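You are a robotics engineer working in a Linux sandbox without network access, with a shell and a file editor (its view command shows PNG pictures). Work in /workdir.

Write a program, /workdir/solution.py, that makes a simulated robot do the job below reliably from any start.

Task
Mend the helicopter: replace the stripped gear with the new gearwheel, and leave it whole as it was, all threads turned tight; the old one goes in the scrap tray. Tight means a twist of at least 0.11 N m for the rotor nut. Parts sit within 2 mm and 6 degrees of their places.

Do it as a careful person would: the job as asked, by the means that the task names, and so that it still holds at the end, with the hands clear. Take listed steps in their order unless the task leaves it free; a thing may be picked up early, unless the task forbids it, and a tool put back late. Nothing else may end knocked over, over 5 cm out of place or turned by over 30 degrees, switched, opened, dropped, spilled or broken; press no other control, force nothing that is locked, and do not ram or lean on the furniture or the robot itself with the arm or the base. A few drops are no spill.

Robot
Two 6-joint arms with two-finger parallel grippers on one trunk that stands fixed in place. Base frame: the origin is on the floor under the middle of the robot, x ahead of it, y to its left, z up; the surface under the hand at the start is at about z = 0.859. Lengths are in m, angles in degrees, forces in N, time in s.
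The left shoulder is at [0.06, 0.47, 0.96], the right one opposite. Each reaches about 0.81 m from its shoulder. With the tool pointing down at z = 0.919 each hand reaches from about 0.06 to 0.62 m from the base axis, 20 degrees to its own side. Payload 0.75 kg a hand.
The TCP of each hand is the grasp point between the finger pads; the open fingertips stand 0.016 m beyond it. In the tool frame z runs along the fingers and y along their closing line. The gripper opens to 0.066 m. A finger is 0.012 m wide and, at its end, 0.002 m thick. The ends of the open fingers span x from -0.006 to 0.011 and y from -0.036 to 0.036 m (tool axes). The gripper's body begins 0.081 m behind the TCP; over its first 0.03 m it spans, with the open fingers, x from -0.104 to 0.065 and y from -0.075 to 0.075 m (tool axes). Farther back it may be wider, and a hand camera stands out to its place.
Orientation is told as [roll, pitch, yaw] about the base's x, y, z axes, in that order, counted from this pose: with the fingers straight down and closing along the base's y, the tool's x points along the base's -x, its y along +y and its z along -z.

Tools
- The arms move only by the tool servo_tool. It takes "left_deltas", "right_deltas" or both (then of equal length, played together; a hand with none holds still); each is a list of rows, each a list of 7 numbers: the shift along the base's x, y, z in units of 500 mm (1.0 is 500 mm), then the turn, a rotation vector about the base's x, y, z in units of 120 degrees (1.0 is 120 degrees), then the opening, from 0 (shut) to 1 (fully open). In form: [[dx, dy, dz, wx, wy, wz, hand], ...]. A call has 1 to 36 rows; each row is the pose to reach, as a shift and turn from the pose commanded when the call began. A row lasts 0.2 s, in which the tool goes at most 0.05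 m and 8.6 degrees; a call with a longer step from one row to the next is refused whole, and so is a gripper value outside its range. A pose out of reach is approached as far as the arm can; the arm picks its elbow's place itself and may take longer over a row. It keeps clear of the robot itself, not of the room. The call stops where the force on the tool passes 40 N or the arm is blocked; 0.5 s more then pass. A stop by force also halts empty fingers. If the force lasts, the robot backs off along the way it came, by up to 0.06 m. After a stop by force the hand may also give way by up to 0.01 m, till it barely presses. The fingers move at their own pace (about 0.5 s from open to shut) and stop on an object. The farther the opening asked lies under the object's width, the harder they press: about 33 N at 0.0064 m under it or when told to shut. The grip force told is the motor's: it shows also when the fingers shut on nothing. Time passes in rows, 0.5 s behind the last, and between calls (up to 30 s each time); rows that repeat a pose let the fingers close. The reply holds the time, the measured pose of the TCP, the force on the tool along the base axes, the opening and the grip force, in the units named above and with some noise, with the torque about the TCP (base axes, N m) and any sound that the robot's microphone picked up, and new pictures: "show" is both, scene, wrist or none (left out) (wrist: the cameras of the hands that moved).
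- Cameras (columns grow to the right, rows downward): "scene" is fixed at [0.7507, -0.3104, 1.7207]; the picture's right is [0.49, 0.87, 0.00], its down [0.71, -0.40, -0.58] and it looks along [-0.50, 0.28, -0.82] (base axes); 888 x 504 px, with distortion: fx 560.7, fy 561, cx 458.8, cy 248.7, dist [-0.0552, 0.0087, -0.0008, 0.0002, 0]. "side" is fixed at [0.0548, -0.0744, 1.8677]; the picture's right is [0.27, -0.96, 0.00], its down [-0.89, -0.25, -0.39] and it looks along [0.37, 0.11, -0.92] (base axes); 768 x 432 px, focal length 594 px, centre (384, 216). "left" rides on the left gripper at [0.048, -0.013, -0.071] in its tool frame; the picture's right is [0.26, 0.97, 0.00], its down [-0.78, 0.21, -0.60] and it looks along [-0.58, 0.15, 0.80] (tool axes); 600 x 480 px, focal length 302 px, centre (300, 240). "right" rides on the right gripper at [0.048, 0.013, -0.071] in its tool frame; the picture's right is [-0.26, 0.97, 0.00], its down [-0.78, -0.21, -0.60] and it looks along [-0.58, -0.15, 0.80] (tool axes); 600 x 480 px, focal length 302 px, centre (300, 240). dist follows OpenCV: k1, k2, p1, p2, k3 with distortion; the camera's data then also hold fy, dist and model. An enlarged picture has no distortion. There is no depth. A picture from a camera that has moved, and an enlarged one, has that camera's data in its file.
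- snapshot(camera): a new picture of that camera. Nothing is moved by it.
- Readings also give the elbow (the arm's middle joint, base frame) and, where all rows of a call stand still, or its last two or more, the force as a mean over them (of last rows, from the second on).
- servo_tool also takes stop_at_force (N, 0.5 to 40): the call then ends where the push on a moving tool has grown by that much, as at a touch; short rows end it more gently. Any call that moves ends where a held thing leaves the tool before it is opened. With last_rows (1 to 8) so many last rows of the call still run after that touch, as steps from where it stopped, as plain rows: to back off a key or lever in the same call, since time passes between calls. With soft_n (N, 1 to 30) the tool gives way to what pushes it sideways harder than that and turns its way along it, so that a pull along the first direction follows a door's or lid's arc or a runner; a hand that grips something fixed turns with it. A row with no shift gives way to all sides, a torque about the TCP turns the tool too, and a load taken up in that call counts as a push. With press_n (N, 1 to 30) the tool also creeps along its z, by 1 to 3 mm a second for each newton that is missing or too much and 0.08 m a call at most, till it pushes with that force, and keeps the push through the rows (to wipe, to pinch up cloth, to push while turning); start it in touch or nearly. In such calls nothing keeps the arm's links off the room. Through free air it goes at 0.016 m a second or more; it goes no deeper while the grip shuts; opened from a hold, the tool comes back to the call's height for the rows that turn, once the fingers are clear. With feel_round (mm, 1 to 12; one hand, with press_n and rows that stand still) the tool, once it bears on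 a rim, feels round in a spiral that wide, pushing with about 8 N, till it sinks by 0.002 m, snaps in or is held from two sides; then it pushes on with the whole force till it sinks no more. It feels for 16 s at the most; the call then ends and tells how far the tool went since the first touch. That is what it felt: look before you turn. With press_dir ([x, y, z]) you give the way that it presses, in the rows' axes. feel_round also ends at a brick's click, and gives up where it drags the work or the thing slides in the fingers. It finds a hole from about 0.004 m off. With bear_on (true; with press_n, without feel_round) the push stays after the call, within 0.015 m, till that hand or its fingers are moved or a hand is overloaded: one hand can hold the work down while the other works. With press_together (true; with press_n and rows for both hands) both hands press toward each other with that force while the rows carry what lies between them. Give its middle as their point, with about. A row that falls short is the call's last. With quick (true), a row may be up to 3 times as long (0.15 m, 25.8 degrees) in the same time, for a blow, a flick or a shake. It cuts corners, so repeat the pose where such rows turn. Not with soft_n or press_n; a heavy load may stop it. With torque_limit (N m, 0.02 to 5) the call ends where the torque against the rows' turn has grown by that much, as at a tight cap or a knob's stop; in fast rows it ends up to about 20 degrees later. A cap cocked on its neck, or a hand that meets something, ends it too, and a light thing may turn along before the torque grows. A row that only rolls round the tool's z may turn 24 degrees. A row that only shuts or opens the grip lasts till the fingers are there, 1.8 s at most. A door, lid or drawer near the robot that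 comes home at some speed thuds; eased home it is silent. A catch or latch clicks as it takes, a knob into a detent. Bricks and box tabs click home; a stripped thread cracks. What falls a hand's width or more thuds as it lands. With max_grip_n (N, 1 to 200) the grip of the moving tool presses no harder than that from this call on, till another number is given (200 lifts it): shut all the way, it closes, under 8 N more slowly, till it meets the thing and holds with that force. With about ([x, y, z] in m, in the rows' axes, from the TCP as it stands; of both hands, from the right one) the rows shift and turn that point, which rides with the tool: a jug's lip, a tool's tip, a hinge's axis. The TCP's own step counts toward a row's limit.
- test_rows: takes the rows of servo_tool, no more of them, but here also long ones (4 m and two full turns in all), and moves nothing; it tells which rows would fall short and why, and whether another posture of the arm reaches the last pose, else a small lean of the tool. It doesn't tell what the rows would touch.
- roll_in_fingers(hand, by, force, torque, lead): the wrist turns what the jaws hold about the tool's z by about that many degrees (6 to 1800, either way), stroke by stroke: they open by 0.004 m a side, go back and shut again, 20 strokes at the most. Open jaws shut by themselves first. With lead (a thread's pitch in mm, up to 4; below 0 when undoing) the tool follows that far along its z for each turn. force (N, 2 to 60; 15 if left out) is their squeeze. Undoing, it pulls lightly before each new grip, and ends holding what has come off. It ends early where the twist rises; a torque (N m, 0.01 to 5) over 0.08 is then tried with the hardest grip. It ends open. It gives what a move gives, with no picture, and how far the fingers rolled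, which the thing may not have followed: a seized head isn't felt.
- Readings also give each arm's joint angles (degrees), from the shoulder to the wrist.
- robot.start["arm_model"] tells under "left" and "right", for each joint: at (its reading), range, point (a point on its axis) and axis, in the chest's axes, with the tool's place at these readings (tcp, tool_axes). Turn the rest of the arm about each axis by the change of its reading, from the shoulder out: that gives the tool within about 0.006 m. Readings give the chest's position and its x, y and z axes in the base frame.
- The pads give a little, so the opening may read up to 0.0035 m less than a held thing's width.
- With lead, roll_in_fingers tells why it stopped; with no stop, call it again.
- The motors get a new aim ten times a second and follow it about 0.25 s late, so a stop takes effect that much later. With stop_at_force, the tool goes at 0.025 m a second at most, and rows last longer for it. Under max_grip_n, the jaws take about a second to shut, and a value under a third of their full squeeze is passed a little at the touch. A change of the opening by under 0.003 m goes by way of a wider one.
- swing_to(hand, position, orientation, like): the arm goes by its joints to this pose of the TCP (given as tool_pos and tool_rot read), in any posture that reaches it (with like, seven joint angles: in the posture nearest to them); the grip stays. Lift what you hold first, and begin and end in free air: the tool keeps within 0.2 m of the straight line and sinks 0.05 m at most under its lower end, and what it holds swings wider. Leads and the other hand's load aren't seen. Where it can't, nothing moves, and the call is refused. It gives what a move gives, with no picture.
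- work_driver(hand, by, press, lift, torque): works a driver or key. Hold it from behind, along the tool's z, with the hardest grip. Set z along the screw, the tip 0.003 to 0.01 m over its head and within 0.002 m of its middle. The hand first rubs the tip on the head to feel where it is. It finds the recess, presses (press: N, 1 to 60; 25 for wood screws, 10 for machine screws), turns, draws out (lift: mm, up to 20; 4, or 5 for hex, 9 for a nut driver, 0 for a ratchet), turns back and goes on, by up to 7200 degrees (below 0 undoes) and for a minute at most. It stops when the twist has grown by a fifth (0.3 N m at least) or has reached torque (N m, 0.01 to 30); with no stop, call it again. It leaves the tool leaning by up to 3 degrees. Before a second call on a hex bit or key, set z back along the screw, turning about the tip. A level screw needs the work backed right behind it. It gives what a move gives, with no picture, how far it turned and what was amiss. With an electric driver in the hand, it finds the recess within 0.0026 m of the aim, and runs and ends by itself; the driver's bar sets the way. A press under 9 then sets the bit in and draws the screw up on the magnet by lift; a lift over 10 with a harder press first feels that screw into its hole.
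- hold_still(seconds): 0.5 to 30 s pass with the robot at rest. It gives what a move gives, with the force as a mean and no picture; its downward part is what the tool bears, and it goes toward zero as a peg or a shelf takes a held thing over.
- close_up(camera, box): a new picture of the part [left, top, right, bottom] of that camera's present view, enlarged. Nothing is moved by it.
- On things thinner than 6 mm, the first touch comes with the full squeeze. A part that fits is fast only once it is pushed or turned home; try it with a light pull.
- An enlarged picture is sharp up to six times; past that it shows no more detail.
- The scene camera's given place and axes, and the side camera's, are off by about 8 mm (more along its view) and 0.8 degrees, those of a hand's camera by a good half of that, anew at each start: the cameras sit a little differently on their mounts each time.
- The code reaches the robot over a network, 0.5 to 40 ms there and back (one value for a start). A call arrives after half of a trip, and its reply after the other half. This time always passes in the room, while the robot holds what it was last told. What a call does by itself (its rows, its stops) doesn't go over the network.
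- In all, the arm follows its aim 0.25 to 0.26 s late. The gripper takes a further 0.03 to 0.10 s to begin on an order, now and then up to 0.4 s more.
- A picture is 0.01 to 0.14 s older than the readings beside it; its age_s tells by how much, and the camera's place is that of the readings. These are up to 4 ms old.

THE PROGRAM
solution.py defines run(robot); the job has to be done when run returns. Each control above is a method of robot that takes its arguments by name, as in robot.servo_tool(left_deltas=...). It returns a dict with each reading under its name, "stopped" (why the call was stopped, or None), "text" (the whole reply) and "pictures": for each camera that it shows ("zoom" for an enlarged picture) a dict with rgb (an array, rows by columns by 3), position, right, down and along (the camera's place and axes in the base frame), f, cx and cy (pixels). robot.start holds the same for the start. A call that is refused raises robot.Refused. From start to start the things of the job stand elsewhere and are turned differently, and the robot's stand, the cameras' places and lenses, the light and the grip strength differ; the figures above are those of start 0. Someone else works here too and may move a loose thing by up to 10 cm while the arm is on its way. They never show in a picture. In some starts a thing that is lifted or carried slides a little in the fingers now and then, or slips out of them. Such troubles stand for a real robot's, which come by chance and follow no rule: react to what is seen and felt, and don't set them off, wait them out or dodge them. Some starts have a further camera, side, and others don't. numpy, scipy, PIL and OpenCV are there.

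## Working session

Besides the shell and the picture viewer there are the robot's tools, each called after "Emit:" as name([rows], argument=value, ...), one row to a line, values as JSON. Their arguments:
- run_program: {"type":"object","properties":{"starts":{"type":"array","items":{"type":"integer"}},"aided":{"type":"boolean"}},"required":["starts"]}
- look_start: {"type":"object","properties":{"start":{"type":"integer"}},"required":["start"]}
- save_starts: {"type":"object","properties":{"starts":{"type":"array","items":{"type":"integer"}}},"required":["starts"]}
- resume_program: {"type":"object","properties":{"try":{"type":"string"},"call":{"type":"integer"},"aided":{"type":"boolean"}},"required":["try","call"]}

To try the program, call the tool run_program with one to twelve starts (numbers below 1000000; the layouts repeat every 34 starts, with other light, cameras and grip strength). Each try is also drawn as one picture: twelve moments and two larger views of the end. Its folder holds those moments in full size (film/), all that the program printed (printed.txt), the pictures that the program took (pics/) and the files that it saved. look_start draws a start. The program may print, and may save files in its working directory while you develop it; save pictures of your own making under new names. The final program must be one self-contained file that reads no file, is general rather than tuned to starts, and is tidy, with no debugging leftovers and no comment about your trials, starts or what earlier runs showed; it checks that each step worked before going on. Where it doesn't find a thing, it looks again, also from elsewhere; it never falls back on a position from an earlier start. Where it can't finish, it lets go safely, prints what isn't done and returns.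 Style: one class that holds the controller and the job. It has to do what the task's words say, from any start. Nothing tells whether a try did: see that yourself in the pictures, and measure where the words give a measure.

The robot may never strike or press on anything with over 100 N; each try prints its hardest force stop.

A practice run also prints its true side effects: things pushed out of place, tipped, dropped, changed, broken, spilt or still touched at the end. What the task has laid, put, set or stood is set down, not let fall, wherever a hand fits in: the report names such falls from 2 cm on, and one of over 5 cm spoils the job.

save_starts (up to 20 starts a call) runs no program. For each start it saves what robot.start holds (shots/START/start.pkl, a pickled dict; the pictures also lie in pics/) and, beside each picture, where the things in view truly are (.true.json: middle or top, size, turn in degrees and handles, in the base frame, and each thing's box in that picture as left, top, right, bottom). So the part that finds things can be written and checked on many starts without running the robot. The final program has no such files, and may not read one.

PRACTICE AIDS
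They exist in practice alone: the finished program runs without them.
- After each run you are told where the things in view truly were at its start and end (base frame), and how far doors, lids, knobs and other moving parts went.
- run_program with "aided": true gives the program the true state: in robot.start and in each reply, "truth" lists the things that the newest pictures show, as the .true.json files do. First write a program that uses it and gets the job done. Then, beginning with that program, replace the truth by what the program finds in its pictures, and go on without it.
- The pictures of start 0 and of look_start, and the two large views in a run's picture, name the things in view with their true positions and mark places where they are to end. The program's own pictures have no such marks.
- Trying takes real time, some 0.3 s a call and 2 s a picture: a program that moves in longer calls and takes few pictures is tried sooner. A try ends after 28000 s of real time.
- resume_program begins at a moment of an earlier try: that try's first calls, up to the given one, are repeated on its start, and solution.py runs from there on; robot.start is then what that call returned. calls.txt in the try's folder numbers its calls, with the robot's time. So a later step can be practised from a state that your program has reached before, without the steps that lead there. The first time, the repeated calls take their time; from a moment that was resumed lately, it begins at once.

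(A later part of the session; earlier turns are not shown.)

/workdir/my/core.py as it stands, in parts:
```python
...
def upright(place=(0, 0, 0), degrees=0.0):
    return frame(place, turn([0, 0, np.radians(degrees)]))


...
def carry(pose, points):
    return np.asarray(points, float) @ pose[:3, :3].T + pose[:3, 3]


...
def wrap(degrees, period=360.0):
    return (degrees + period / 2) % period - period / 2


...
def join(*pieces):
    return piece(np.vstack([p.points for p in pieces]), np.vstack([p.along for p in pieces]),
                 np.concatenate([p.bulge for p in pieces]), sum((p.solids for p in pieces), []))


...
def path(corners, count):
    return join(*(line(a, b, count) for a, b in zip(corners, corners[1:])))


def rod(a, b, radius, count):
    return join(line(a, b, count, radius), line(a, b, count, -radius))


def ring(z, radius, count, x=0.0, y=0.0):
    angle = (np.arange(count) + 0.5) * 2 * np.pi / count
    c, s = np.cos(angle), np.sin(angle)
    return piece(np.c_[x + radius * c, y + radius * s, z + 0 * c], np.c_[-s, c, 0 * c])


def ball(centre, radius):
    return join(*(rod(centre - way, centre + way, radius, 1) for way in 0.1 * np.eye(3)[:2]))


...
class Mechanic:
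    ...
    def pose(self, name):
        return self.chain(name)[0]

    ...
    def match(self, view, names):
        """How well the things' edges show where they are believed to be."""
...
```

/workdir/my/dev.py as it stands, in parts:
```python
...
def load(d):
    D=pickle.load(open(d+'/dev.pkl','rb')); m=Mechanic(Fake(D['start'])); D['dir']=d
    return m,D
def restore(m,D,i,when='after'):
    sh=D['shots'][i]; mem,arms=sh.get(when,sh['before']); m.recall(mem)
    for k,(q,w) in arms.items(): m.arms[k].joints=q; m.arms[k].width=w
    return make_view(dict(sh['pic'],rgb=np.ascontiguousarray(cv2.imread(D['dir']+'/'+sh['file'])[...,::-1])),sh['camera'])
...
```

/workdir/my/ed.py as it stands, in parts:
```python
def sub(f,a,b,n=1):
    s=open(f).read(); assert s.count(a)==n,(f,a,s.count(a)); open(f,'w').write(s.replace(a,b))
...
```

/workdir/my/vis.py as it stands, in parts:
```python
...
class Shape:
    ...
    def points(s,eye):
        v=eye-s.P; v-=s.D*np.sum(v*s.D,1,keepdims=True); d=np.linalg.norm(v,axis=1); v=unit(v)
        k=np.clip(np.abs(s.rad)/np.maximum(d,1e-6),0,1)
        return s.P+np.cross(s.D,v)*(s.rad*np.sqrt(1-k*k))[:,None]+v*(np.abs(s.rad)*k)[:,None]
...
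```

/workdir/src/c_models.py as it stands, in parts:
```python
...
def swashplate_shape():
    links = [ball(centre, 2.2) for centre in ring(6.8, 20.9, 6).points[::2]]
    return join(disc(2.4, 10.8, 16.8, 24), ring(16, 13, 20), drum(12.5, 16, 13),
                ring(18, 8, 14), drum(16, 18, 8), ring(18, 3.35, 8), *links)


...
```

```bash
cd /workdir/src; cat i_job.py; cat ../my/dev.py; cat ../my/ed.py
```

```text
    # ------------------------------------------------------------ the job

    def calibrate(self, side):
        """Learn the errors of an arm's readings from several views of the helicopter."""
        self.distrust(side)
        for swerve in (0, 10, -10):
            self.travel(side, self.viewpoint(side, "helicopter", swerve))
            if self.sight_fingers(side) > 0.4:
                break
            self.distrust(side)
        self.find(side, "helicopter")
        for swerve in (11, -11, 0):
            self.travel(side, self.viewpoint(side, "helicopter", swerve))
            if not self.confirm(self.photograph(side), "helicopter"):
                raise InterruptedError("the views of the helicopter disagree")

    def get_ready(self):
        for side in ("right", "left"):
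            self.rest(side)
        view = self.photograph("scene")
        for name in ("helicopter", "new gear", "scrap tray"):
            self.stand(name, np.eye(4), 0, 0)
            if name == "helicopter":
                for part in STACK:
                    self.thread(part, THINGS[part].seat)
            self.stand(name, self.overview(view, name)[0], 15, 3)
        self.calibrate("left")
        self.home, self.bench = self.pose("helicopter")[:2, 3], self.pose("helicopter")[2, 3]
        for view in self.sweep("left"):
            self.chart(view)
        self.find("left", "new gear")

    def undo_nut(self):
        if self.nodes["nut"].parent != "helicopter":
            return
        self.grip_nut(-STROKE / 2)
        while self.nut_turns < 3 * THREAD_TURNS:
            self.stroke(STROKE)
            if self.nut_turns > THREAD_TURNS + 0.3 and self.comes_off():
                return self.set_jaws("left", 0, max_grip_n=LIGHT_GRIP)
            self.regrip_nut(-STROKE / 2)
        raise RuntimeError("the nut does not come off")

    def have(self, side, name):
        if self.load(side) != name:
            self.pick(side, name)

    def lay_aside(self, name):
        self.have("left", name)
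        spot = self.choose_spot("left", name, shared=name == "old gear")
        self.set_down("left", name, lambda: spot)

    def call_right_hand(self):
        self.rest("left")
        self.calibrate("right")

    def scrap_old_gear(self):
        if not self.load("right"):
            self.find("right", "scrap tray")
        self.have("right", "old gear")
        floor = frame((0, 0, TRAY_FLOOR))
        degrees = self.easiest_turn("right", "old gear", self.pose("scrap tray") @ floor,
                                    self.surroundings("old gear", "scrap tray"))
        self.set_down("right", "old gear", lambda: self.pose("scrap tray") @ floor @ upright(degrees=degrees),
                      "scrap tray")
        if np.abs(carry(inv(self.pose("scrap tray")), self.pose("old gear")[:3, 3])[:2]).max() > 25:
            raise InterruptedError("the old gear is not in the tray")
        self.rest("right")

    def mount(self, name):
        about = THINGS[name]
        self.have("left", name)
        degrees = self.easiest_turn("left", name, raised(self.pose("helicopter"), about.seat), np.zeros((1, 3)))
        self.slide_on(name, degrees)
        self.bear("left", 0)
        self.thread(name, about.seat, heading(self.on_mast(name)))
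        self.loosen(name, spread((0, 0, 1.5), (0, 0, 2)))
        self.let_go("left", name)
        self.look("left", name, closely=True)
        if not self.seated(name):
            raise InterruptedError(f"the {name} does not sit right")

    def seated(self, name):
        about, pose = THINGS[name], self.on_mast(name)
        turned = abs(wrap(heading(pose), about.period)) if about.square else 0
        return self.nodes[name].parent == "helicopter" and abs(pose[2, 3] - about.seat) < 1.5 and turned < 4

    def start_nut(self):
        """Set the nut on the mast and turn it until the thread holds it."""
        for aside in ASIDES:
            if self.nodes["nut"].parent == "helicopter":
                self.grip_nut(STROKE / 2)
            else:
                self.have("left", "nut")
                degrees = STROKE / 2 - wrist_roll(self.arms["left"], self.over_mast("nut", THREAD_TOP, 0))
                self.travel("left", self.over_mast("nut", MAST_TOP + 6, degrees))
                self.line_up("nut", degrees, aside)
                self.sinks_to("nut", THREAD_TOP, degrees, aside)
                self.thread("nut", THREAD_TOP)
            self.stroke(-STROKE)
            if not self.comes_off():
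                return
        raise RuntimeError("the nut does not take the thread")

    def tighten_nut(self):
        """Run the nut down, and turn it on until the wrist feels well over the twist that is asked."""
        newtons = 9
        self.grip_nut(STROKE / 2)
        while self.nut_turns > -4 and newtons < 16:
            if self.nut_turns > 1.6 and self.on_mast("nut")[2, 3] > THREAD_FOOT + 1:
                self.stroke(-STROKE)
            else:
                reached = self.creep(newtons)
                if reached is not None and reached > 1.3 * TIGHT:
                    print(f"The nut is tight at about {reached:.2f} N m.")
                    return self.let_go("left", "nut")
                newtons += 3 * (reached is not None)
            self.regrip_nut(STROKE / 2)
        raise RuntimeError("the nut does not get tight")

    def inspect(self):
        self.find("left", "helicopter")
        for name in STACK[1:]:
            self.loosen(name, spread((0, 0, 0.5), (0, 0, 2)))
        self.look("left", "nut", closely=True)
        for name in ("new gear", *STACK[1:]):
            if not self.seated(name):
                raise RuntimeError(f"the {name} does not sit right")

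    def unload(self, side):
        name = self.load(side)
        if name and self.round_mast(name):
            self.sinks_to(name, THREAD_TOP if name == "nut" else THINGS[name].seat, heading(self.on_mast(name)))
            self.release(name)
            self.let_go(side, name)
        elif name:
            spot = self.choose_spot(side, name, shared=False)
            self.set_down(side, name, lambda: spot)

    def withdraw(self):
        """Put down what the hands hold, and take them clear."""
        for side in SIDES:
            for step in (self.unload, self.rest):
                try:
                    self.attempt(step, side)
                except (RuntimeError, self.robot.Refused) as trouble:
                    print(f"The {side} hand is not clear: {trouble}.")

    def attempt(self, step, *arguments):
        """Do a step, and begin it anew after a mishap."""
        for _ in range(10):
            try:
                self.open_empty_hands()
                return step(*arguments)
            except InterruptedError as mishap:
                print(f"Trying again: {mishap}.")
        raise RuntimeError("it went wrong again and again")

    def steps(self):
        return [
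            ("find the helicopter and the new gear", self.get_ready),
            ("undo the nut", self.undo_nut),
            *((f"lay the {name} aside", self.lay_aside, name) for name in STACK[::-1]),
            ("bring the right hand", self.call_right_hand),
            ("put the old gear in the scrap tray", self.scrap_old_gear),
            *((f"mount the {name}", self.mount, name) for name in ("new gear", *STACK[1:-1])),
            ("start the nut", self.start_nut),
            ("tighten the nut", self.tighten_nut),
            ("see that all parts sit right", self.inspect)]

    def repair(self):
        steps = self.steps()
        try:
            while steps:
                self.attempt(*steps[0][1:])
                del steps[0]
            print("The helicopter is mended.")
        except (RuntimeError, self.robot.Refused) as trouble:
            print(f"Stopped: {trouble}. Not done: {'; '.join(step[0] for step in steps)}.")
        self.withdraw()


def run(robot):
    Mechanic(robot).repair()
import sys,pickle,os,traceback
sys.path.insert(0,'/workdir/my')
import core
from core import *
np.set_printoptions(precision=2,suppress=True,linewidth=200)
def draw(m,view,names=None,k=1):
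    img=cv2.resize(view.rgb,None,fx=k,fy=k,interpolation=cv2.INTER_CUBIC) if k!=1 else view.rgb.copy()
    cols=[(0,255,0),(255,0,255),(0,255,255),(255,255,0)]
    for j,n in enumerate(names or [n for n in m.nodes if n in SHAPES]):
        for p in (m.edges_in_sight(view,n).pixels+.5)*k-.5:
            cv2.circle(img,tuple(int(x) for x in np.round(p*16)),13,cols[j%4],-1,cv2.LINE_AA,4)
    return img
NAMES={'nut':'rotor nut','rotor head':'rotor head','swashplate':'swashplate','bridge':'bearing bridge','old gear':'stripped gear','new gear':'gearwheel','helicopter':'model helicopter','scrap tray':'scrap tray'}
class Spy:
    def __init__(s,robot): s.r=robot; s.start=robot.start; s.Refused=robot.Refused; s.log=[]; s.n=0; s.truth={t['name']:t for t in robot.start.get('truth',[])}
    def __getattr__(s,name):
        def f(**k):
            r=getattr(s.r,name)(**k); s.n+=1
            for t in r.get('truth') or []:
                if 'centre' in t: s.truth[t['name']]=t
            s.log.append((s.n,name,k,{a:b for a,b in r.items() if a!='pictures'})); s.last=r
            return r
        return f
class Dev(Mechanic):
    def __init__(s,robot):
        s.shots=[]; s.tag=''; s.out=open('trace.txt','w')
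        super().__init__(Spy(robot))
    def say(s,*a,loud=False):
        print(s.robot.n,*a,file=s.out,flush=True)
        if loud: print(s.robot.n,*a)
    def photograph(s,camera):
        v=super().photograph(camera); s.note(v,s.robot.last['pictures'][camera]); return v
    def enlarge(s,view,point,times):
        v=super().enlarge(view,point,times); s.note(v,s.robot.last['pictures']['zoom']); return v
    def note(s,v,pic):
        v.shot=dict(n=s.robot.n,tag=s.tag,camera=v.camera,pic={k:x for k,x in pic.items() if k!='rgb'},before=s.state(),truth=s.robot.last.get('truth'),file=f'shot{len(s.shots):03d}.png')
        cv2.imwrite(v.shot['file'],pic['rgb'][...,::-1]); s.shots.append(v.shot); s.lastview=v
    def state(s):
        return (s.remember(),{k:(a.joints.copy(),a.width) for k,a in s.arms.items()})
    def fit(s,views,*a,**k):
        super().fit(views,*a,**k)
        for v in views:
            if hasattr(v,'shot'): v.shot['after']=s.state()
    def lock(s,view,*a,**k):
        r=super().lock(view,*a,**k)
        if hasattr(view,'shot'): view.shot['after']=s.state()
        return r
    def trials(s,view,name,reach):
        s.scores=[]
        for x in super().trials(view,name,reach): s.scores.append(round(float(x),2)); yield x
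    def confirm(s,view,name,*a,**k):
        r=super().confirm(view,name,*a,**k); N=s.nodes[name]; P=N.pose
        if hasattr(view,'shot'): view.shot['after']=s.state()
        t=s.robot.truth.get(NAMES[name])
        s.say('  see#%d'%(len(s.shots)-1),name,'in',N.parent,r,s.scores,P[:3,3].round(1),'h %.1f t %.1f'%(heading(P),tilt(P)),*([t['centre'],t['yaw'],t['tilt']] if t else []))
        return r
    def sight_fingers(s,side):
        r=super().sight_fingers(side); s.say('fingers %.2f'%r); return r
    def attempt(s,step,*a):
        s.tag=step.__name__+' '+' '.join(a); s.say('STEP',s.tag,'t=%.0f'%s.reply['clock']); 
        def logged(*a):
            try: return step(*a)
            except (InterruptedError,RuntimeError) as e: s.say('MISHAP',s.tag,e); raise
        return super().attempt(logged,*a)
    def settle(s,side,goal,**k):
        n=s.robot.n
        try: super().settle(side,goal,**k)
        finally: s.say('  settle',s.robot.n-n,(carry(s.pose(side),FINGERTIP)-carry(goal,FINGERTIP)).round(1))
    def glide(s,side,*g,**k):
        super().glide(side,*g,**k)
        if not k.get('free',True):
            L=s.load(side); s.status('  push miss %s'%gap(s.pose(side),g[-1])[:3].round(1)+(' foot %s h %.1f'%(s.on_mast(L)[:3,3].round(1),heading(s.on_mast(L))) if L else ''),side,loud=False)
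    def close_on(s,side,*a,**k):
        try: super().close_on(side,*a,**k)
        finally: s.status('  shut',side,loud=False)
    def roll(s,side,d,**k):
        r=super().roll(side,d,**k); s.status('  roll %.0f turns %.2f '%(d,s.nut_turns)+str([s.robot.truth[NAMES[n]]['yaw'] for n in ('nut','rotor head','swashplate','helicopter') if NAMES[n] in s.robot.truth]),side,loud=False); return r
    def height_of_held_nut(s):
        r=super().height_of_held_nut(); s.say('  nut height %.1f'%r); return r
    def choose_grip(s,*a):
        r=super().choose_grip(*a); s.say('grip',a,r); return r
    def choose_spot(s,*a,**k):
        r=super().choose_spot(*a,**k); s.say('spot',a,(inv(s.pose('helicopter'))@r)[:2,3].round(),round(heading(r))); return r
    def command(s,tool,**k):
        r=super().command(tool,**k)
        if r['stopped']: s.say('STOPPED',r['stopped'][:90])
        if r['stopped'] and 'held thing' in r['stopped']:
            for side in SIDES:
                L=s.load(side)
                if L:
                    t=s.robot.truth.get(NAMES[L]); P=s.pose(L); T=s.pose(side)
                    s.say('SLIP',L,'g',s.lastgrip,'height %.0f'%(P[2,3]-s.bench),'on mast',s.on_mast(L)[:2,3].round(),'moved (tool x,y)',t and (T[:3,:3].T@np.r_[np.array(t['centre'][:2])*1e3-P[:2,3],0])[:2].round(),t and (t['centre'],t['tilt']),loud=True)
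        s.lastgrip=max(r['left_grip_force'],r['right_grip_force'])
        if 'sound' in r['text'].lower() or 'heard' in r['text'].lower(): s.say('TEXT',[l for l in r['text'].split('\n') if 'sound' in l.lower() or 'heard' in l.lower()])
        return r
    def status(s,tag,side='left',loud=True):
        r=s.reply; T=s.pose(side); H=s.pose('helicopter') if 'helicopter' in s.nodes else np.eye(4)
        s.say(tag,'tip',carry(inv(H)@T,FINGERTIP),'yaw %.1f tilt %.1f'%(heading(T),180-tilt(T)),'F',r[side+'_wrist_force'],'Tz',r[side+'_wrist_torque'][2],'w %.1f'%s.arms[side].width,'g',r[side+'_grip_force'],r['stopped'] or '',loud=loud)
    def checkpoint(s,**extra):
        pickle.dump(({k:v for k,v in s.__dict__.items() if k not in('robot','out','shots','lastview')},s.robot.start,extra),open(f'ckpt{s.robot.n}.pkl','wb'))
    def steps(s): return super().steps()[getattr(s,'stepno',0):]
    def save(s):
        pickle.dump(dict(bare=s.bare,shots=s.shots,log=s.robot.log,start=s.robot.start),open('dev.pkl','wb'))
def main(robot,job,cls=Dev,resume=None):
    if resume:
        d,start,extra=pickle.load(open('/workdir/runs/%s/ckpt%d.pkl'%resume,'rb'))
        m=cls.__new__(cls); m.__dict__.update(d); m.robot=Spy(robot); m.robot.start=start; m.robot.n=resume[1]; m.shots=[]; m.out=open('trace.txt','w')
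    else: m=cls(robot)
    try: job(m)
    except Exception: traceback.print_exc(file=sys.stdout)
    m.save()
class Fake:
    Refused=Exception
    def __init__(s,start): s.start=start
def load(d):
    D=pickle.load(open(d+'/dev.pkl','rb')); m=Mechanic(Fake(D['start'])); D['dir']=d
    return m,D
def restore(m,D,i,when='after'):
    sh=D['shots'][i]; mem,arms=sh.get(when,sh['before']); m.recall(mem)
    for k,(q,w) in arms.items(): m.arms[k].joints=q; m.arms[k].width=w
    return make_view(dict(sh['pic'],rgb=np.ascontiguousarray(cv2.imread(D['dir']+'/'+sh['file'])[...,::-1])),sh['camera'])
if __name__=='__main__':
    from pm import montage
    m,D=load(sys.argv[1]); N=len(D['shots']); idx=list(eval(sys.argv[3])) if len(sys.argv)>3 else range(N); ims=[]
    idx=[i for i in idx if i<N]
    for i in idx:
        v=restore(m,D,i); ims.append(v.rgb if len(sys.argv)>4 and sys.argv[4]=='raw' else draw(m,v))
    montage(ims,int(sys.argv[2]),out='/workdir/my/m.png',labels=[f"{i%N} c{D['shots'][i]['n']} {D['shots'][i]['tag']}" for i in idx]); print(N)
def sub(f,a,b,n=1):
    s=open(f).read(); assert s.count(a)==n,(f,a,s.count(a)); open(f,'w').write(s.replace(a,b))
def between(f,a,b,new):
    s=open(f).read(); i=s.index(a); j=s.index(b,i) if b else len(s); open(f,'w').write(s[:i]+new+s[j:])
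```

```bash
cd /workdir; ls runs | tail -30; ls runs/022_start0 | grep -v '^shot' ; cat runs/022_start0/printed.txt; grep -n -E 'SLIP|MISHAP|STEP' runs/022_start0/trace.txt
```

```text
016_start19
016_start32
017_start0
018_start0
018_start19
018_start32
019_start19
019_start4
020_start0
020_start19
020_start31
020_start5
021_start101
021_start102
021_start103
021_start104
021_start105
021_start106
021_start107
021_start108
021_start109
021_start110
021_start111
021_start112
022_start0
022_start101
022_start105
022_start109
022_start110
022_start111
calls.txt
dev.pkl
film
film.png
pics
printed.txt
solution.py
trace.txt
197 SLIP swashplate g 8.1 height 30 on mast [-92.  89.] moved (tool x,y) [ 71. -23.] ([0.278, 0.179, 0.859], 0)
Trying again: the swashplate slipped out of the fingers.
Trying again: the swashplate was not where it had been.
Trying again: the fingers missed the swashplate.
Trying again: the fingers reach below the bridge.
Trying again: the fingers reach below the bridge.
The nut is tight at about 0.28 N m.
The helicopter is mended.
1:0 STEP get_ready  t=0
8:30 STEP undo_nut  t=63
63:152 STEP lay_aside nut t=250
68:161 STEP lay_aside rotor head t=269
84:182 STEP lay_aside swashplate t=312
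98:197 SLIP swashplate g 8.1 height 30 on mast [-92.  89.] moved (tool x,y) [ 71. -23.] ([0.278, 0.179, 0.859], 0)
100:198 MISHAP lay_aside swashplate the swashplate slipped out of the fingers
105:206 MISHAP lay_aside swashplate the swashplate was not where it had been
111:217 MISHAP lay_aside swashplate the fingers missed the swashplate
124:239 STEP lay_aside bridge t=432
132:247 MISHAP lay_aside bridge the fingers reach below the bridge
140:264 MISHAP lay_aside bridge the fingers reach below the bridge
156:290 STEP lay_aside old gear t=540
172:311 STEP call_right_hand  t=584
178:324 STEP scrap_old_gear  t=612
194:349 STEP mount new gear t=670
220:388 STEP mount bridge t=744
249:430 STEP mount swashplate t=837
272:462 STEP mount rotor head t=904
312:513 STEP start_nut  t=1016
333:545 STEP tighten_nut  t=1075
477:753 STEP inspect  t=1360
481:758 STEP unload left t=1367
482:758 STEP rest left t=1367
483:759 STEP unload right t=1374
484:759 STEP rest right t=1374
```

```bash
cd /workdir; grep -n -E 'swashplate' runs/022_start0/trace.txt | cut -c1-200
```

```text
84:182 STEP lay_aside swashplate t=312
85:182 grip ('left', 'swashplate') (-90, 0)
87:185   see#35 swashplate in helicopter True [0.52] [ 0.1 -0.1 84.1] h -0.3 t 0.2 [0.447, 0.118, 0.961] -88.0 0
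89:187   see#36 swashplate in helicopter True [0.47] [ 0.1 -0.1 84.3] h -0.2 t 0.2 [0.447, 0.118, 0.961] -88.0 0
94:194   see#37 swashplate in left True [0.51] [ 2.4  0.4 19.4] h -91.2 t 179.4 [0.448, 0.118, 1.026] -87.0 0
96:195 spot ('left', 'swashplate') [-89.  88.] 92
98:197 SLIP swashplate g 8.1 height 30 on mast [-92.  89.] moved (tool x,y) [ 71. -23.] ([0.278, 0.179, 0.859], 0)
100:198 MISHAP lay_aside swashplate the swashplate slipped out of the fingers
101:199 grip ('left', 'swashplate') (210, 10)
103:204   see#39 swashplate in None False [-0.0, 0.17] [349.2 202.7 868. ] h 92.1 t 0.0 [0.278, 0.179, 0.859] 29.0 0
104:206   see#40 swashplate in None True [-0.0, 0.52] [276.9 181.1 867.3] h 91.0 t 0.0 [0.278, 0.179, 0.859] 29.0 0
105:206 MISHAP lay_aside swashplate the swashplate was not where it had been
106:206 grip ('left', 'swashplate') (-90, 0)
107:209   see#41 swashplate in None True [0.22, 0.56] [275.1 175.6 866.4] h 94.5 t 0.0 [0.278, 0.179, 0.859] 29.0 0
108:211   see#42 swashplate in None True [0.16, 0.33] [271.9 172.9 865.3] h 99.4 t 0.0 [0.278, 0.179, 0.859] 29.0 0
111:217 MISHAP lay_aside swashplate the fingers missed the swashplate
112:218 grip ('left', 'swashplate') (-90, 0)
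113:221   see#43 swashplate in None True [0.3, 0.56] [276.7 173.9 865.2] h 103.7 t 0.0 [0.279, 0.179, 0.859] 29.0 0
114:223   see#44 swashplate in None True [0.27, 0.4] [274.4 171.1 864.9] h 108.7 t 0.0 [0.279, 0.179, 0.859] 29.0 0
119:230   see#45 swashplate in left True [0.38, 0.53] [ 1.7 -0.4 25.6] h -86.5 t 177.8 [0.278, 0.176, 0.89] 41.0 0
120:231 spot ('left', 'swashplate') [-90.  88.] 92
121:234   see#47 swashplate in left True [0.51] [ 1.4 -0.2 26. ] h -86.8 t 177.9 [0.35, 0.204, 0.887] 28.0 2
123:239   see#48 swashplate in None True [0.58] [351.7 201.4 869.8] h 91.6 t 0.0 [0.352, 0.205, 0.877] 28.0 0
249:430 STEP mount swashplate t=837
250:430 grip ('left', 'swashplate') (-90, 0)
251:433   see#98 swashplate in None True [0.62] [349.5 202.7 868.8] h 91.9 t 0.0 [0.352, 0.205, 0.877] 28.0 0
252:435   see#99 swashplate in None True [0.54] [348.9 202.6 868.9] h 91.4 t 0.0 [0.352, 0.205, 0.877] 28.0 0
257:442   see#100 swashplate in left True [0.55] [ 3.1  0.1 18.6] h -90.4 t 179.0 [0.353, 0.204, 0.908] 23.0 1
258:445   see#102 swashplate in left True [0.43, 0.45] [ 3.1  0.3 18.7] h -90.7 t 179.0 [0.452, 0.121, 1.035] -66.0 1
266:455   see#104 swashplate in left True [0.43, 0.45] [ 3.2  0.4 18.6] h -90.5 t 179.2 [0.449, 0.117, 0.977] -66.0 0
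271:461   see#105 swashplate in helicopter True [0.46, 0.46, 0.46] [ 0.2  0.  84.3] h -3.5 t 0.1 [0.45, 0.117, 0.961] -66.0 0
```

```bash
cd /workdir; python3 my/dev.py runs/022_start0 3 '[35,38,40,98,99,101,105,106,47]'
```

```text
163
```

View /workdir/my/m.png

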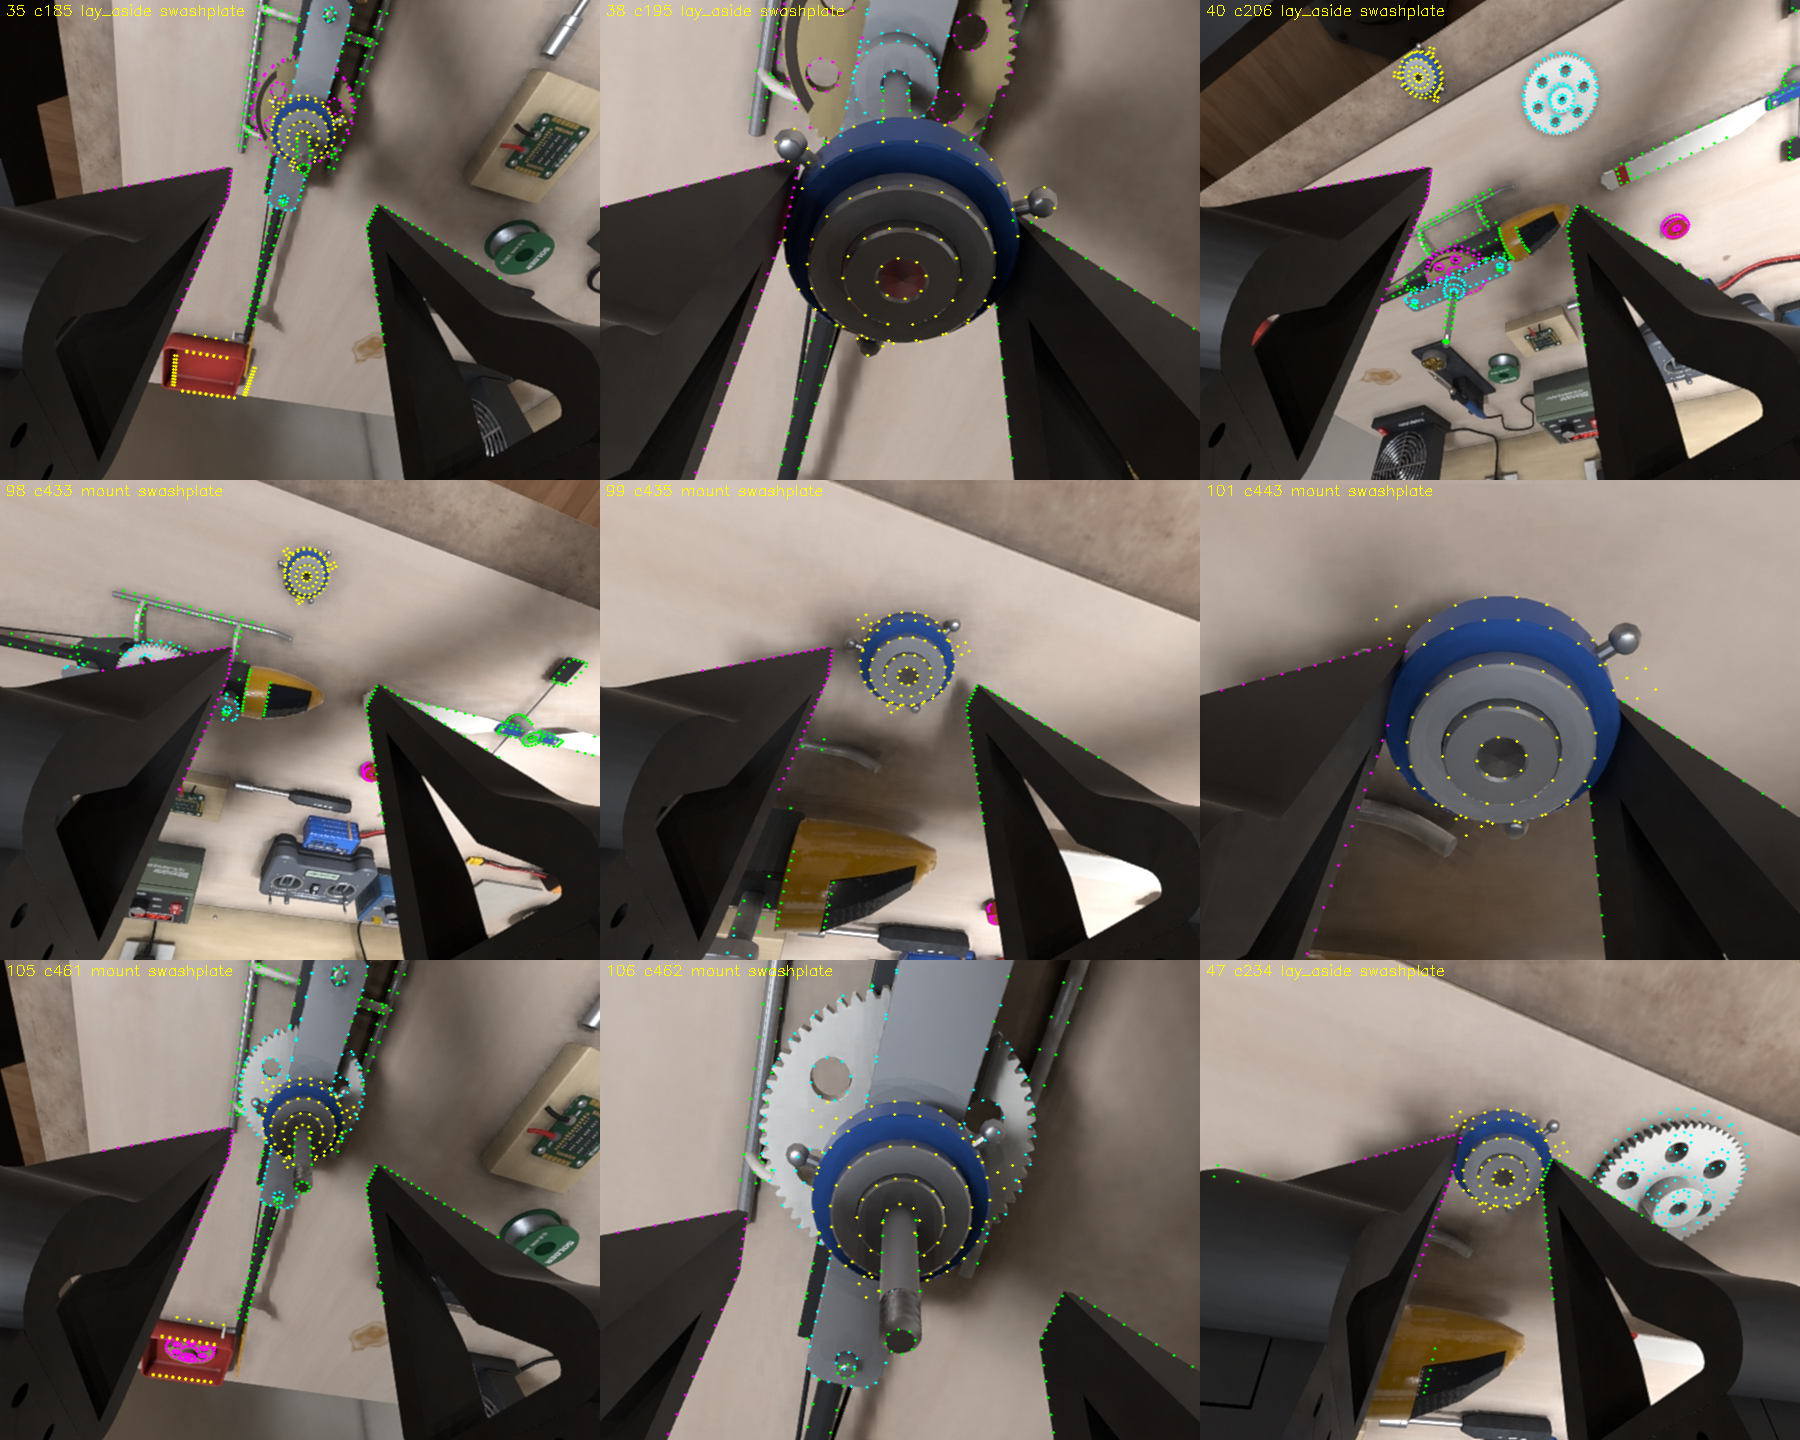

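```bash
cd /workdir; cp -r src my/src_v2; cat > /tmp/e1.py <<'E'
import sys; sys.path.insert(0,'/workdir/my')
from ed import *
sub('src/b_shapes.py','''    return join(*(rod(centre - way, centre + way, radius, 1) for way in 0.1 * np.eye(3)[:2]))''',
'''    return join(*(rod(centre - way, centre + way, radius, 1) for way in ring(0, 0.1, 10).points[:5]))''')
sub('src/c_models.py','''    links = [ball(centre, 2.2) for centre in ring(6.8, 20.9, 6).points[::2]]
''','''    links = [join(ball(end, 2.2), rod(end * (0.81, 0.81, 1), end * (0.9, 0.9, 1), 1.0, 2))
             for end in ring(6.8, 20.9, 6).points[::2]]
''')
E
python3 /tmp/e1.py; bash my/build.sh
cat > my/linktest.py <<'E'
import sys,glob; sys.path.insert(0,'/workdir/my')
from dev import *
import core
def search(m,v,name='swashplate'):
    node=m.nodes[name]; pose=node.pose; sc=[]
    ds=np.arange(-60,60,2.0)
    for d in ds:
        node.pose=pose@upright(degrees=d); sc.append(m.match(v,[name]))
    node.pose=pose; sc=np.array(sc); k=sc.argmax()
    far=np.abs(wrap(ds-ds[k],120))>10
    return ds[k],sc[k],sc[far].max(),np.median(sc)
for d in sys.argv[1:]:
    m,D=load(d); out=[]
    for i,sh in enumerate(D['shots']):
        if 'swashplate' in sh['tag'] and 'left' in sh['camera']:
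            v=restore(m,D,i); dist=norm(carry(inv(m.pose(v.camera)),m.pose('swashplate')[:3,3]))
            r=search(m,v); out.append('%d:%s r%.0f %+.0f (%.2f)'%(i,(m.nodes['swashplate'].parent or 'b')[0],17*v.f/dist,r[0],r[1]-r[2]))
    print(d[-12:],' | '.join(out))
E
python3 my/linktest.py runs/022_start0 runs/022_start109 runs/021_start10[2-4] runs/021_start106
```

```text
s/022_start0 35:h r29 +2 (0.09) | 36:h r43 +0 (0.06) | 37:l r48 +0 (0.05) | 38:l r107 +0 (0.05) | 39:b r20 +44 (0.00) | 40:b r17 +28 (0.05) | 41:b r19 +24 (0.07) | 42:b r43 +18 (0.02) | 43:b r19 +16 (0.06) | 44:b r43 +8 (0.01) | 45:l r46 +26 (0.07) | 46:l r100 +26 (0.07) | 47:l r45 +26 (0.10) | 48:b r36 +26 (0.10) | 98:b r19 +28 (0.05) | 99:b r43 +26 (0.11) | 100:l r49 +20 (0.09) | 101:l r107 +20 (0.06) | 102:l r49 +22 (0.05) | 103:l r107 +22 (0.03) | 104:l r49 +22 (0.04) | 105:h r37 +24 (0.03) | 106:h r81 +26 (0.06)
022_start109 39:h r29 +2 (0.08) | 40:h r44 +0 (0.04) | 41:l r51 +0 (0.05) | 42:l r113 +0 (0.07) | 43:l r51 +0 (0.05) | 44:b r39 +0 (0.05) | 94:b r20 +0 (0.05) | 95:b r44 +0 (0.06) | 96:b r20 -2 (0.05) | 97:b r45 +0 (0.02) | 98:l r51 +0 (0.04) | 99:l r112 +0 (0.07) | 100:b r20 -2 (0.03) | 101:b r44 +0 (0.02) | 102:l r51 +0 (0.05) | 103:l r112 +0 (0.09) | 104:l r50 +0 (0.04) | 105:l r111 +0 (0.09) | 106:l r50 +0 (0.02) | 107:h r39 +0 (0.05) | 108:h r85 +0 (0.09)
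021_start102 34:h r29 +2 (0.07) | 35:h r43 +0 (0.06) | 36:l r49 +0 (0.07) | 37:l r109 +0 (0.05) | 38:l r49 +0 (0.04) | 39:b r38 +0 (0.10) | 83:b r20 +0 (0.07) | 84:b r43 +0 (0.13) | 85:l r49 +0 (0.06) | 86:l r107 +0 (0.08) | 87:l r49 +0 (0.07) | 88:l r107 +0 (0.07) | 89:l r49 +0 (0.02) | 90:h r38 +0 (0.06) | 91:h r84 +0 (0.09)
021_start103 34:h r28 +2 (0.07) | 35:h r43 +0 (0.10) | 36:l r49 +0 (0.11) | 37:l r107 +0 (0.08) | 38:l r49 +0 (0.07) | 39:b r37 +0 (0.12) | 86:b r19 +0 (0.06) | 87:b r43 +0 (0.10) | 88:l r49 +0 (0.08) | 89:l r107 +0 (0.07) | 90:l r49 +0 (0.07) | 91:l r107 +0 (0.07) | 92:l r49 +0 (0.08) | 93:h r37 +0 (0.07) | 94:h r81 +0 (0.09)
021_start104 34:h r29 +2 (0.07) | 35:h r43 +0 (0.10) | 36:l r50 +0 (0.11) | 37:l r111 +0 (0.11) | 38:l r50 +0 (0.09) | 39:b r39 +0 (0.14) | 83:b r20 -2 (0.08) | 84:b r45 +0 (0.12) | 85:l r51 +0 (0.09) | 86:l r113 +0 (0.08) | 87:l r51 +0 (0.06) | 88:l r113 +0 (0.08) | 89:l r51 +0 (0.06) | 90:h r39 +0 (0.09) | 91:h r86 +0 (0.06)
021_start106 34:h r31 +0 (0.07) | 35:h r49 +0 (0.11) | 36:l r57 +0 (0.07) | 37:l r126 +0 (0.07) | 38:l r57 +0 (0.06) | 39:b r42 +0 (0.15) | 83:b r21 +0 (0.07) | 84:b r50 +0 (0.15) | 85:l r58 +0 (0.10) | 86:l r127 +0 (0.07) | 87:l r58 +0 (0.10) | 88:l r127 +0 (0.08) | 89:l r58 +0 (0.08) | 90:h r42 +0 (0.12) | 91:h r92 +0 (0.11)
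```

```bash
cd /workdir; grep -h SLIP runs/*/printed.txt | cut -c1-170; grep -l SLIP runs/*/printed.txt; python3 - <<'E'
import pickle,sys
sys.path.insert(0,'my')
D=pickle.load(open('runs/022_start0/dev.pkl','rb'))
for n,name,k,r in D['log']:
    if n in(196,197): print(n,name,{a:(len(b) if isinstance(b,list) else b) for a,b in k.items()},r['text'][:420].replace('\n',' | '))
E
```

```text
197 SLIP swashplate g 8.1 height 30 on mast [-92.  89.] moved (tool x,y) [ 71. -23.] ([0.278, 0.179, 0.859], 0)
400 SLIP swashplate g 8.4 height 31 on mast [-61. 191.] moved (tool x,y) [ 2. -5.] ([0.363, 0.311, 0.877], 0)
418 SLIP swashplate g 4.8 height 167 on mast [-63. 192.] moved (tool x,y) [  1. -17.] ([0.349, 0.31, 0.877], 0)
runs/022_start0/printed.txt
runs/022_start109/printed.txt
196 servo_tool {'left_deltas': 19} clock: 343.9 | left_tool_pos: [0.3555, 0.1989, 1.0505] | left_tool_rot: [-2.1, 0.3, -2.6] | left_wrist_force: [6.4, -6.5, 2.4] | left_mean force: [6.66, -6.11, 2.11] | left_wrist_torque: [0.08, 0.0, -0.1] | left_width: 0.0334 | left_grip_force: 8.1 | left_joint angles: [41.6, 7.4, 0.0, 82.6, 1.8, 89.0, 39.0] | left_elbow: [0.1334, 0.4057, 1.2517] | right_tool_pos: [0.2962, -0.5798, 1.1436] | right_tool_rot: [-0.1, 0.7, -24.9] | right_wrist_
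197 servo_tool {'left_deltas': 10} clock: 346.1 | left_tool_pos: [0.3534, 0.2008, 0.9168] | left_tool_rot: [-0.6, 1.1, -1.8] | left_wrist_force: [1.1, 0.4, -4.0] | left_wrist_torque: [-0.07, 0.01, 0.01] | left_width: 0.0146 | left_grip_force: 0.1 | left_joint angles: [41.9, 13.0, 0.0, 101.0, 1.3, 66.4, 39.5] | left_elbow: [0.1546, 0.3862, 1.2367] | right_tool_pos: [0.2962, -0.5798, 1.1436] | right_tool_rot: [-0.1, 0.7, -24.9] | right_wrist_force: [0.4, 1.0, 0.0] | right_wris
```

```bash
cd /workdir; grep -n -A28 -m1 'slipped' runs/021_start101/trace.txt | cut -c1-170; grep -B3 -m1 slipped runs/021_start101/trace.txt | cut -c1-170;  grep -B3 -A6 -m1 slipped runs/021_start105/trace.txt | cut -c1-170
```

```text
188:298 MISHAP mount bridge the bridge slipped out of the fingers
189-299 grip ('left', 'bridge') (-90, 20)
190-301   push miss [ 0.3 -0.3 -0. ] tip [-96.01  38.29 171.3 ] yaw -88.4 tilt 0.6 F [5.2, -4.3, 1.6] Tz -0.06 w 36.1 g 0.0 
191-304   see#78 bridge in None False [-0.0, 0.24] [305.6 213.7 868.1] h 1.3 t 0.0 [0.156, 0.209, 0.84] -79.0 0
192-306   see#79 bridge in None True [-0.0, 0.21, 0.36, 0.03, 0.22] [205.  209.4 868.3] h 1.0 t 0.0 [0.156, 0.209, 0.84] -79.0 0
193-306 MISHAP mount bridge the bridge was not where it had been
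194-306 grip ('left', 'bridge') (-90, 0)
195-309   see#80 bridge in None False [0.11, 0.28] [205.  209.4 868.3] h 1.0 t 0.0 [0.156, 0.209, 0.84] -79.0 0
196-311   see#81 bridge in None True [-0.01, 0.2, 0.54] [159.9 218.5 867.4] h 12.0 t 0.0 [0.156, 0.209, 0.84] -79.0 0
197-311 MISHAP mount bridge the bridge was not where it had been
198-311 grip ('left', 'bridge') (-90, 0)
199-314   see#82 bridge in None True [0.43, 0.44] [159.5 216.3 866.9] h 11.7 t 0.0 [0.156, 0.209, 0.84] -79.0 0
200-316   see#83 bridge in None False [0.21, 0.29] [159.5 216.3 866.9] h 11.7 t 0.0 [0.156, 0.209, 0.84] -79.0 0
201-318   see#84 bridge in None True [0.51] [158.9 214.8 866.5] h 12.2 t 0.0 [0.156, 0.209, 0.84] -79.0 0
202-318 MISHAP mount bridge the bridge was not where it had been
203-318 grip ('left', 'bridge') (-90, 0)
204-321   see#85 bridge in None True [0.46, 0.46] [160.  214.3 866.1] h 12.2 t 0.0 [0.156, 0.209, 0.84] -79.0 0
205-323   see#86 bridge in None False [0.23, 0.28] [160.  214.3 866.1] h 12.2 t 0.0 [0.156, 0.209, 0.84] -79.0 0
206-325   see#87 bridge in None True [0.52] [160.  213.4 865.9] h 12.4 t 0.0 [0.156, 0.209, 0.84] -79.0 0
207-325 MISHAP mount bridge the bridge was not where it had been
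208-325 grip ('left', 'bridge') (-90, 0)
209-328   see#88 bridge in None True [0.48] [160.2 213.3 865.7] h 12.3 t 0.0 [0.156, 0.209, 0.84] -79.0 0
210-330   see#89 bridge in None False [0.23, 0.26] [160.2 213.3 865.7] h 12.3 t 0.0 [0.156, 0.209, 0.84] -79.0 0
211-332   see#90 bridge in None True [0.52] [160.1 212.7 865.6] h 12.5 t 0.0 [0.156, 0.209, 0.84] -79.0 0
212-332 MISHAP mount bridge the bridge was not where it had been
213-332 grip ('left', 'bridge') (-90, 0)
214-335   see#91 bridge in None True [0.51] [160.7 212.4 865.4] h 12.6 t 0.0 [0.156, 0.209, 0.84] -79.0 0
215-337   see#92 bridge in None False [0.25, 0.29] [160.7 212.4 865.4] h 12.6 t 0.0 [0.156, 0.209, 0.84] -79.0 0
216-339   see#93 bridge in None True [0.52] [160.5 211.9 865.4] h 12.6 t 0.0 [0.156, 0.209, 0.84] -79.0 0
295   see#76 bridge in left True [0.56] [ 3.2  0.1 17.5] h -89.8 t 179.7 [0.292, 0.212, 0.904] -90.0 0
297 STOPPED stopped in row 11 (left hand): the held thing left the tool; the commanded pose is now the measured one
297 TEXT ['heard: thud']
298 MISHAP mount bridge the bridge slipped out of the fingers
169   see#30 helicopter in None True [0.51] [441.2 128.9 868. ] h 4.4 t 0.0 [0.447, 0.049, 0.938] -86.0 0
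170 spot ('left', 'rotor head') [ 27. 333.] 5
171 STOPPED stopped in row 8 (left hand): the held thing left the tool; the commanded pose is now the measured one
172 MISHAP lay_aside rotor head the rotor head slipped out of the fingers
173 grip ('left', 'rotor head') (-90, 0)
175   push miss [ 0.1 -0.1  0.1] tip [  3.87  56.85 187.25] yaw -85.9 tilt 0.2 F [-8.3, 6.3, -5.6] Tz -0.03 w 33.9 g 0.0 
178   see#32 rotor head in None False [0.09, 0.27, 0.27] [439.8 185.2 868.1] h 4.2 t 0.0 [0.595, 0.161, 0.884] -81.0 174
180   see#33 rotor head in None True [0.05, 0.13, 0.13, 0.38, 0.01] [598.5 162.9 867.3] h 11.2 t 0.0 [0.595, 0.161, 0.884] -81.0 174
180 MISHAP lay_aside rotor head the rotor head was not where it had been
180 MISHAP lay_aside rotor head the rotor head is out of reach
```

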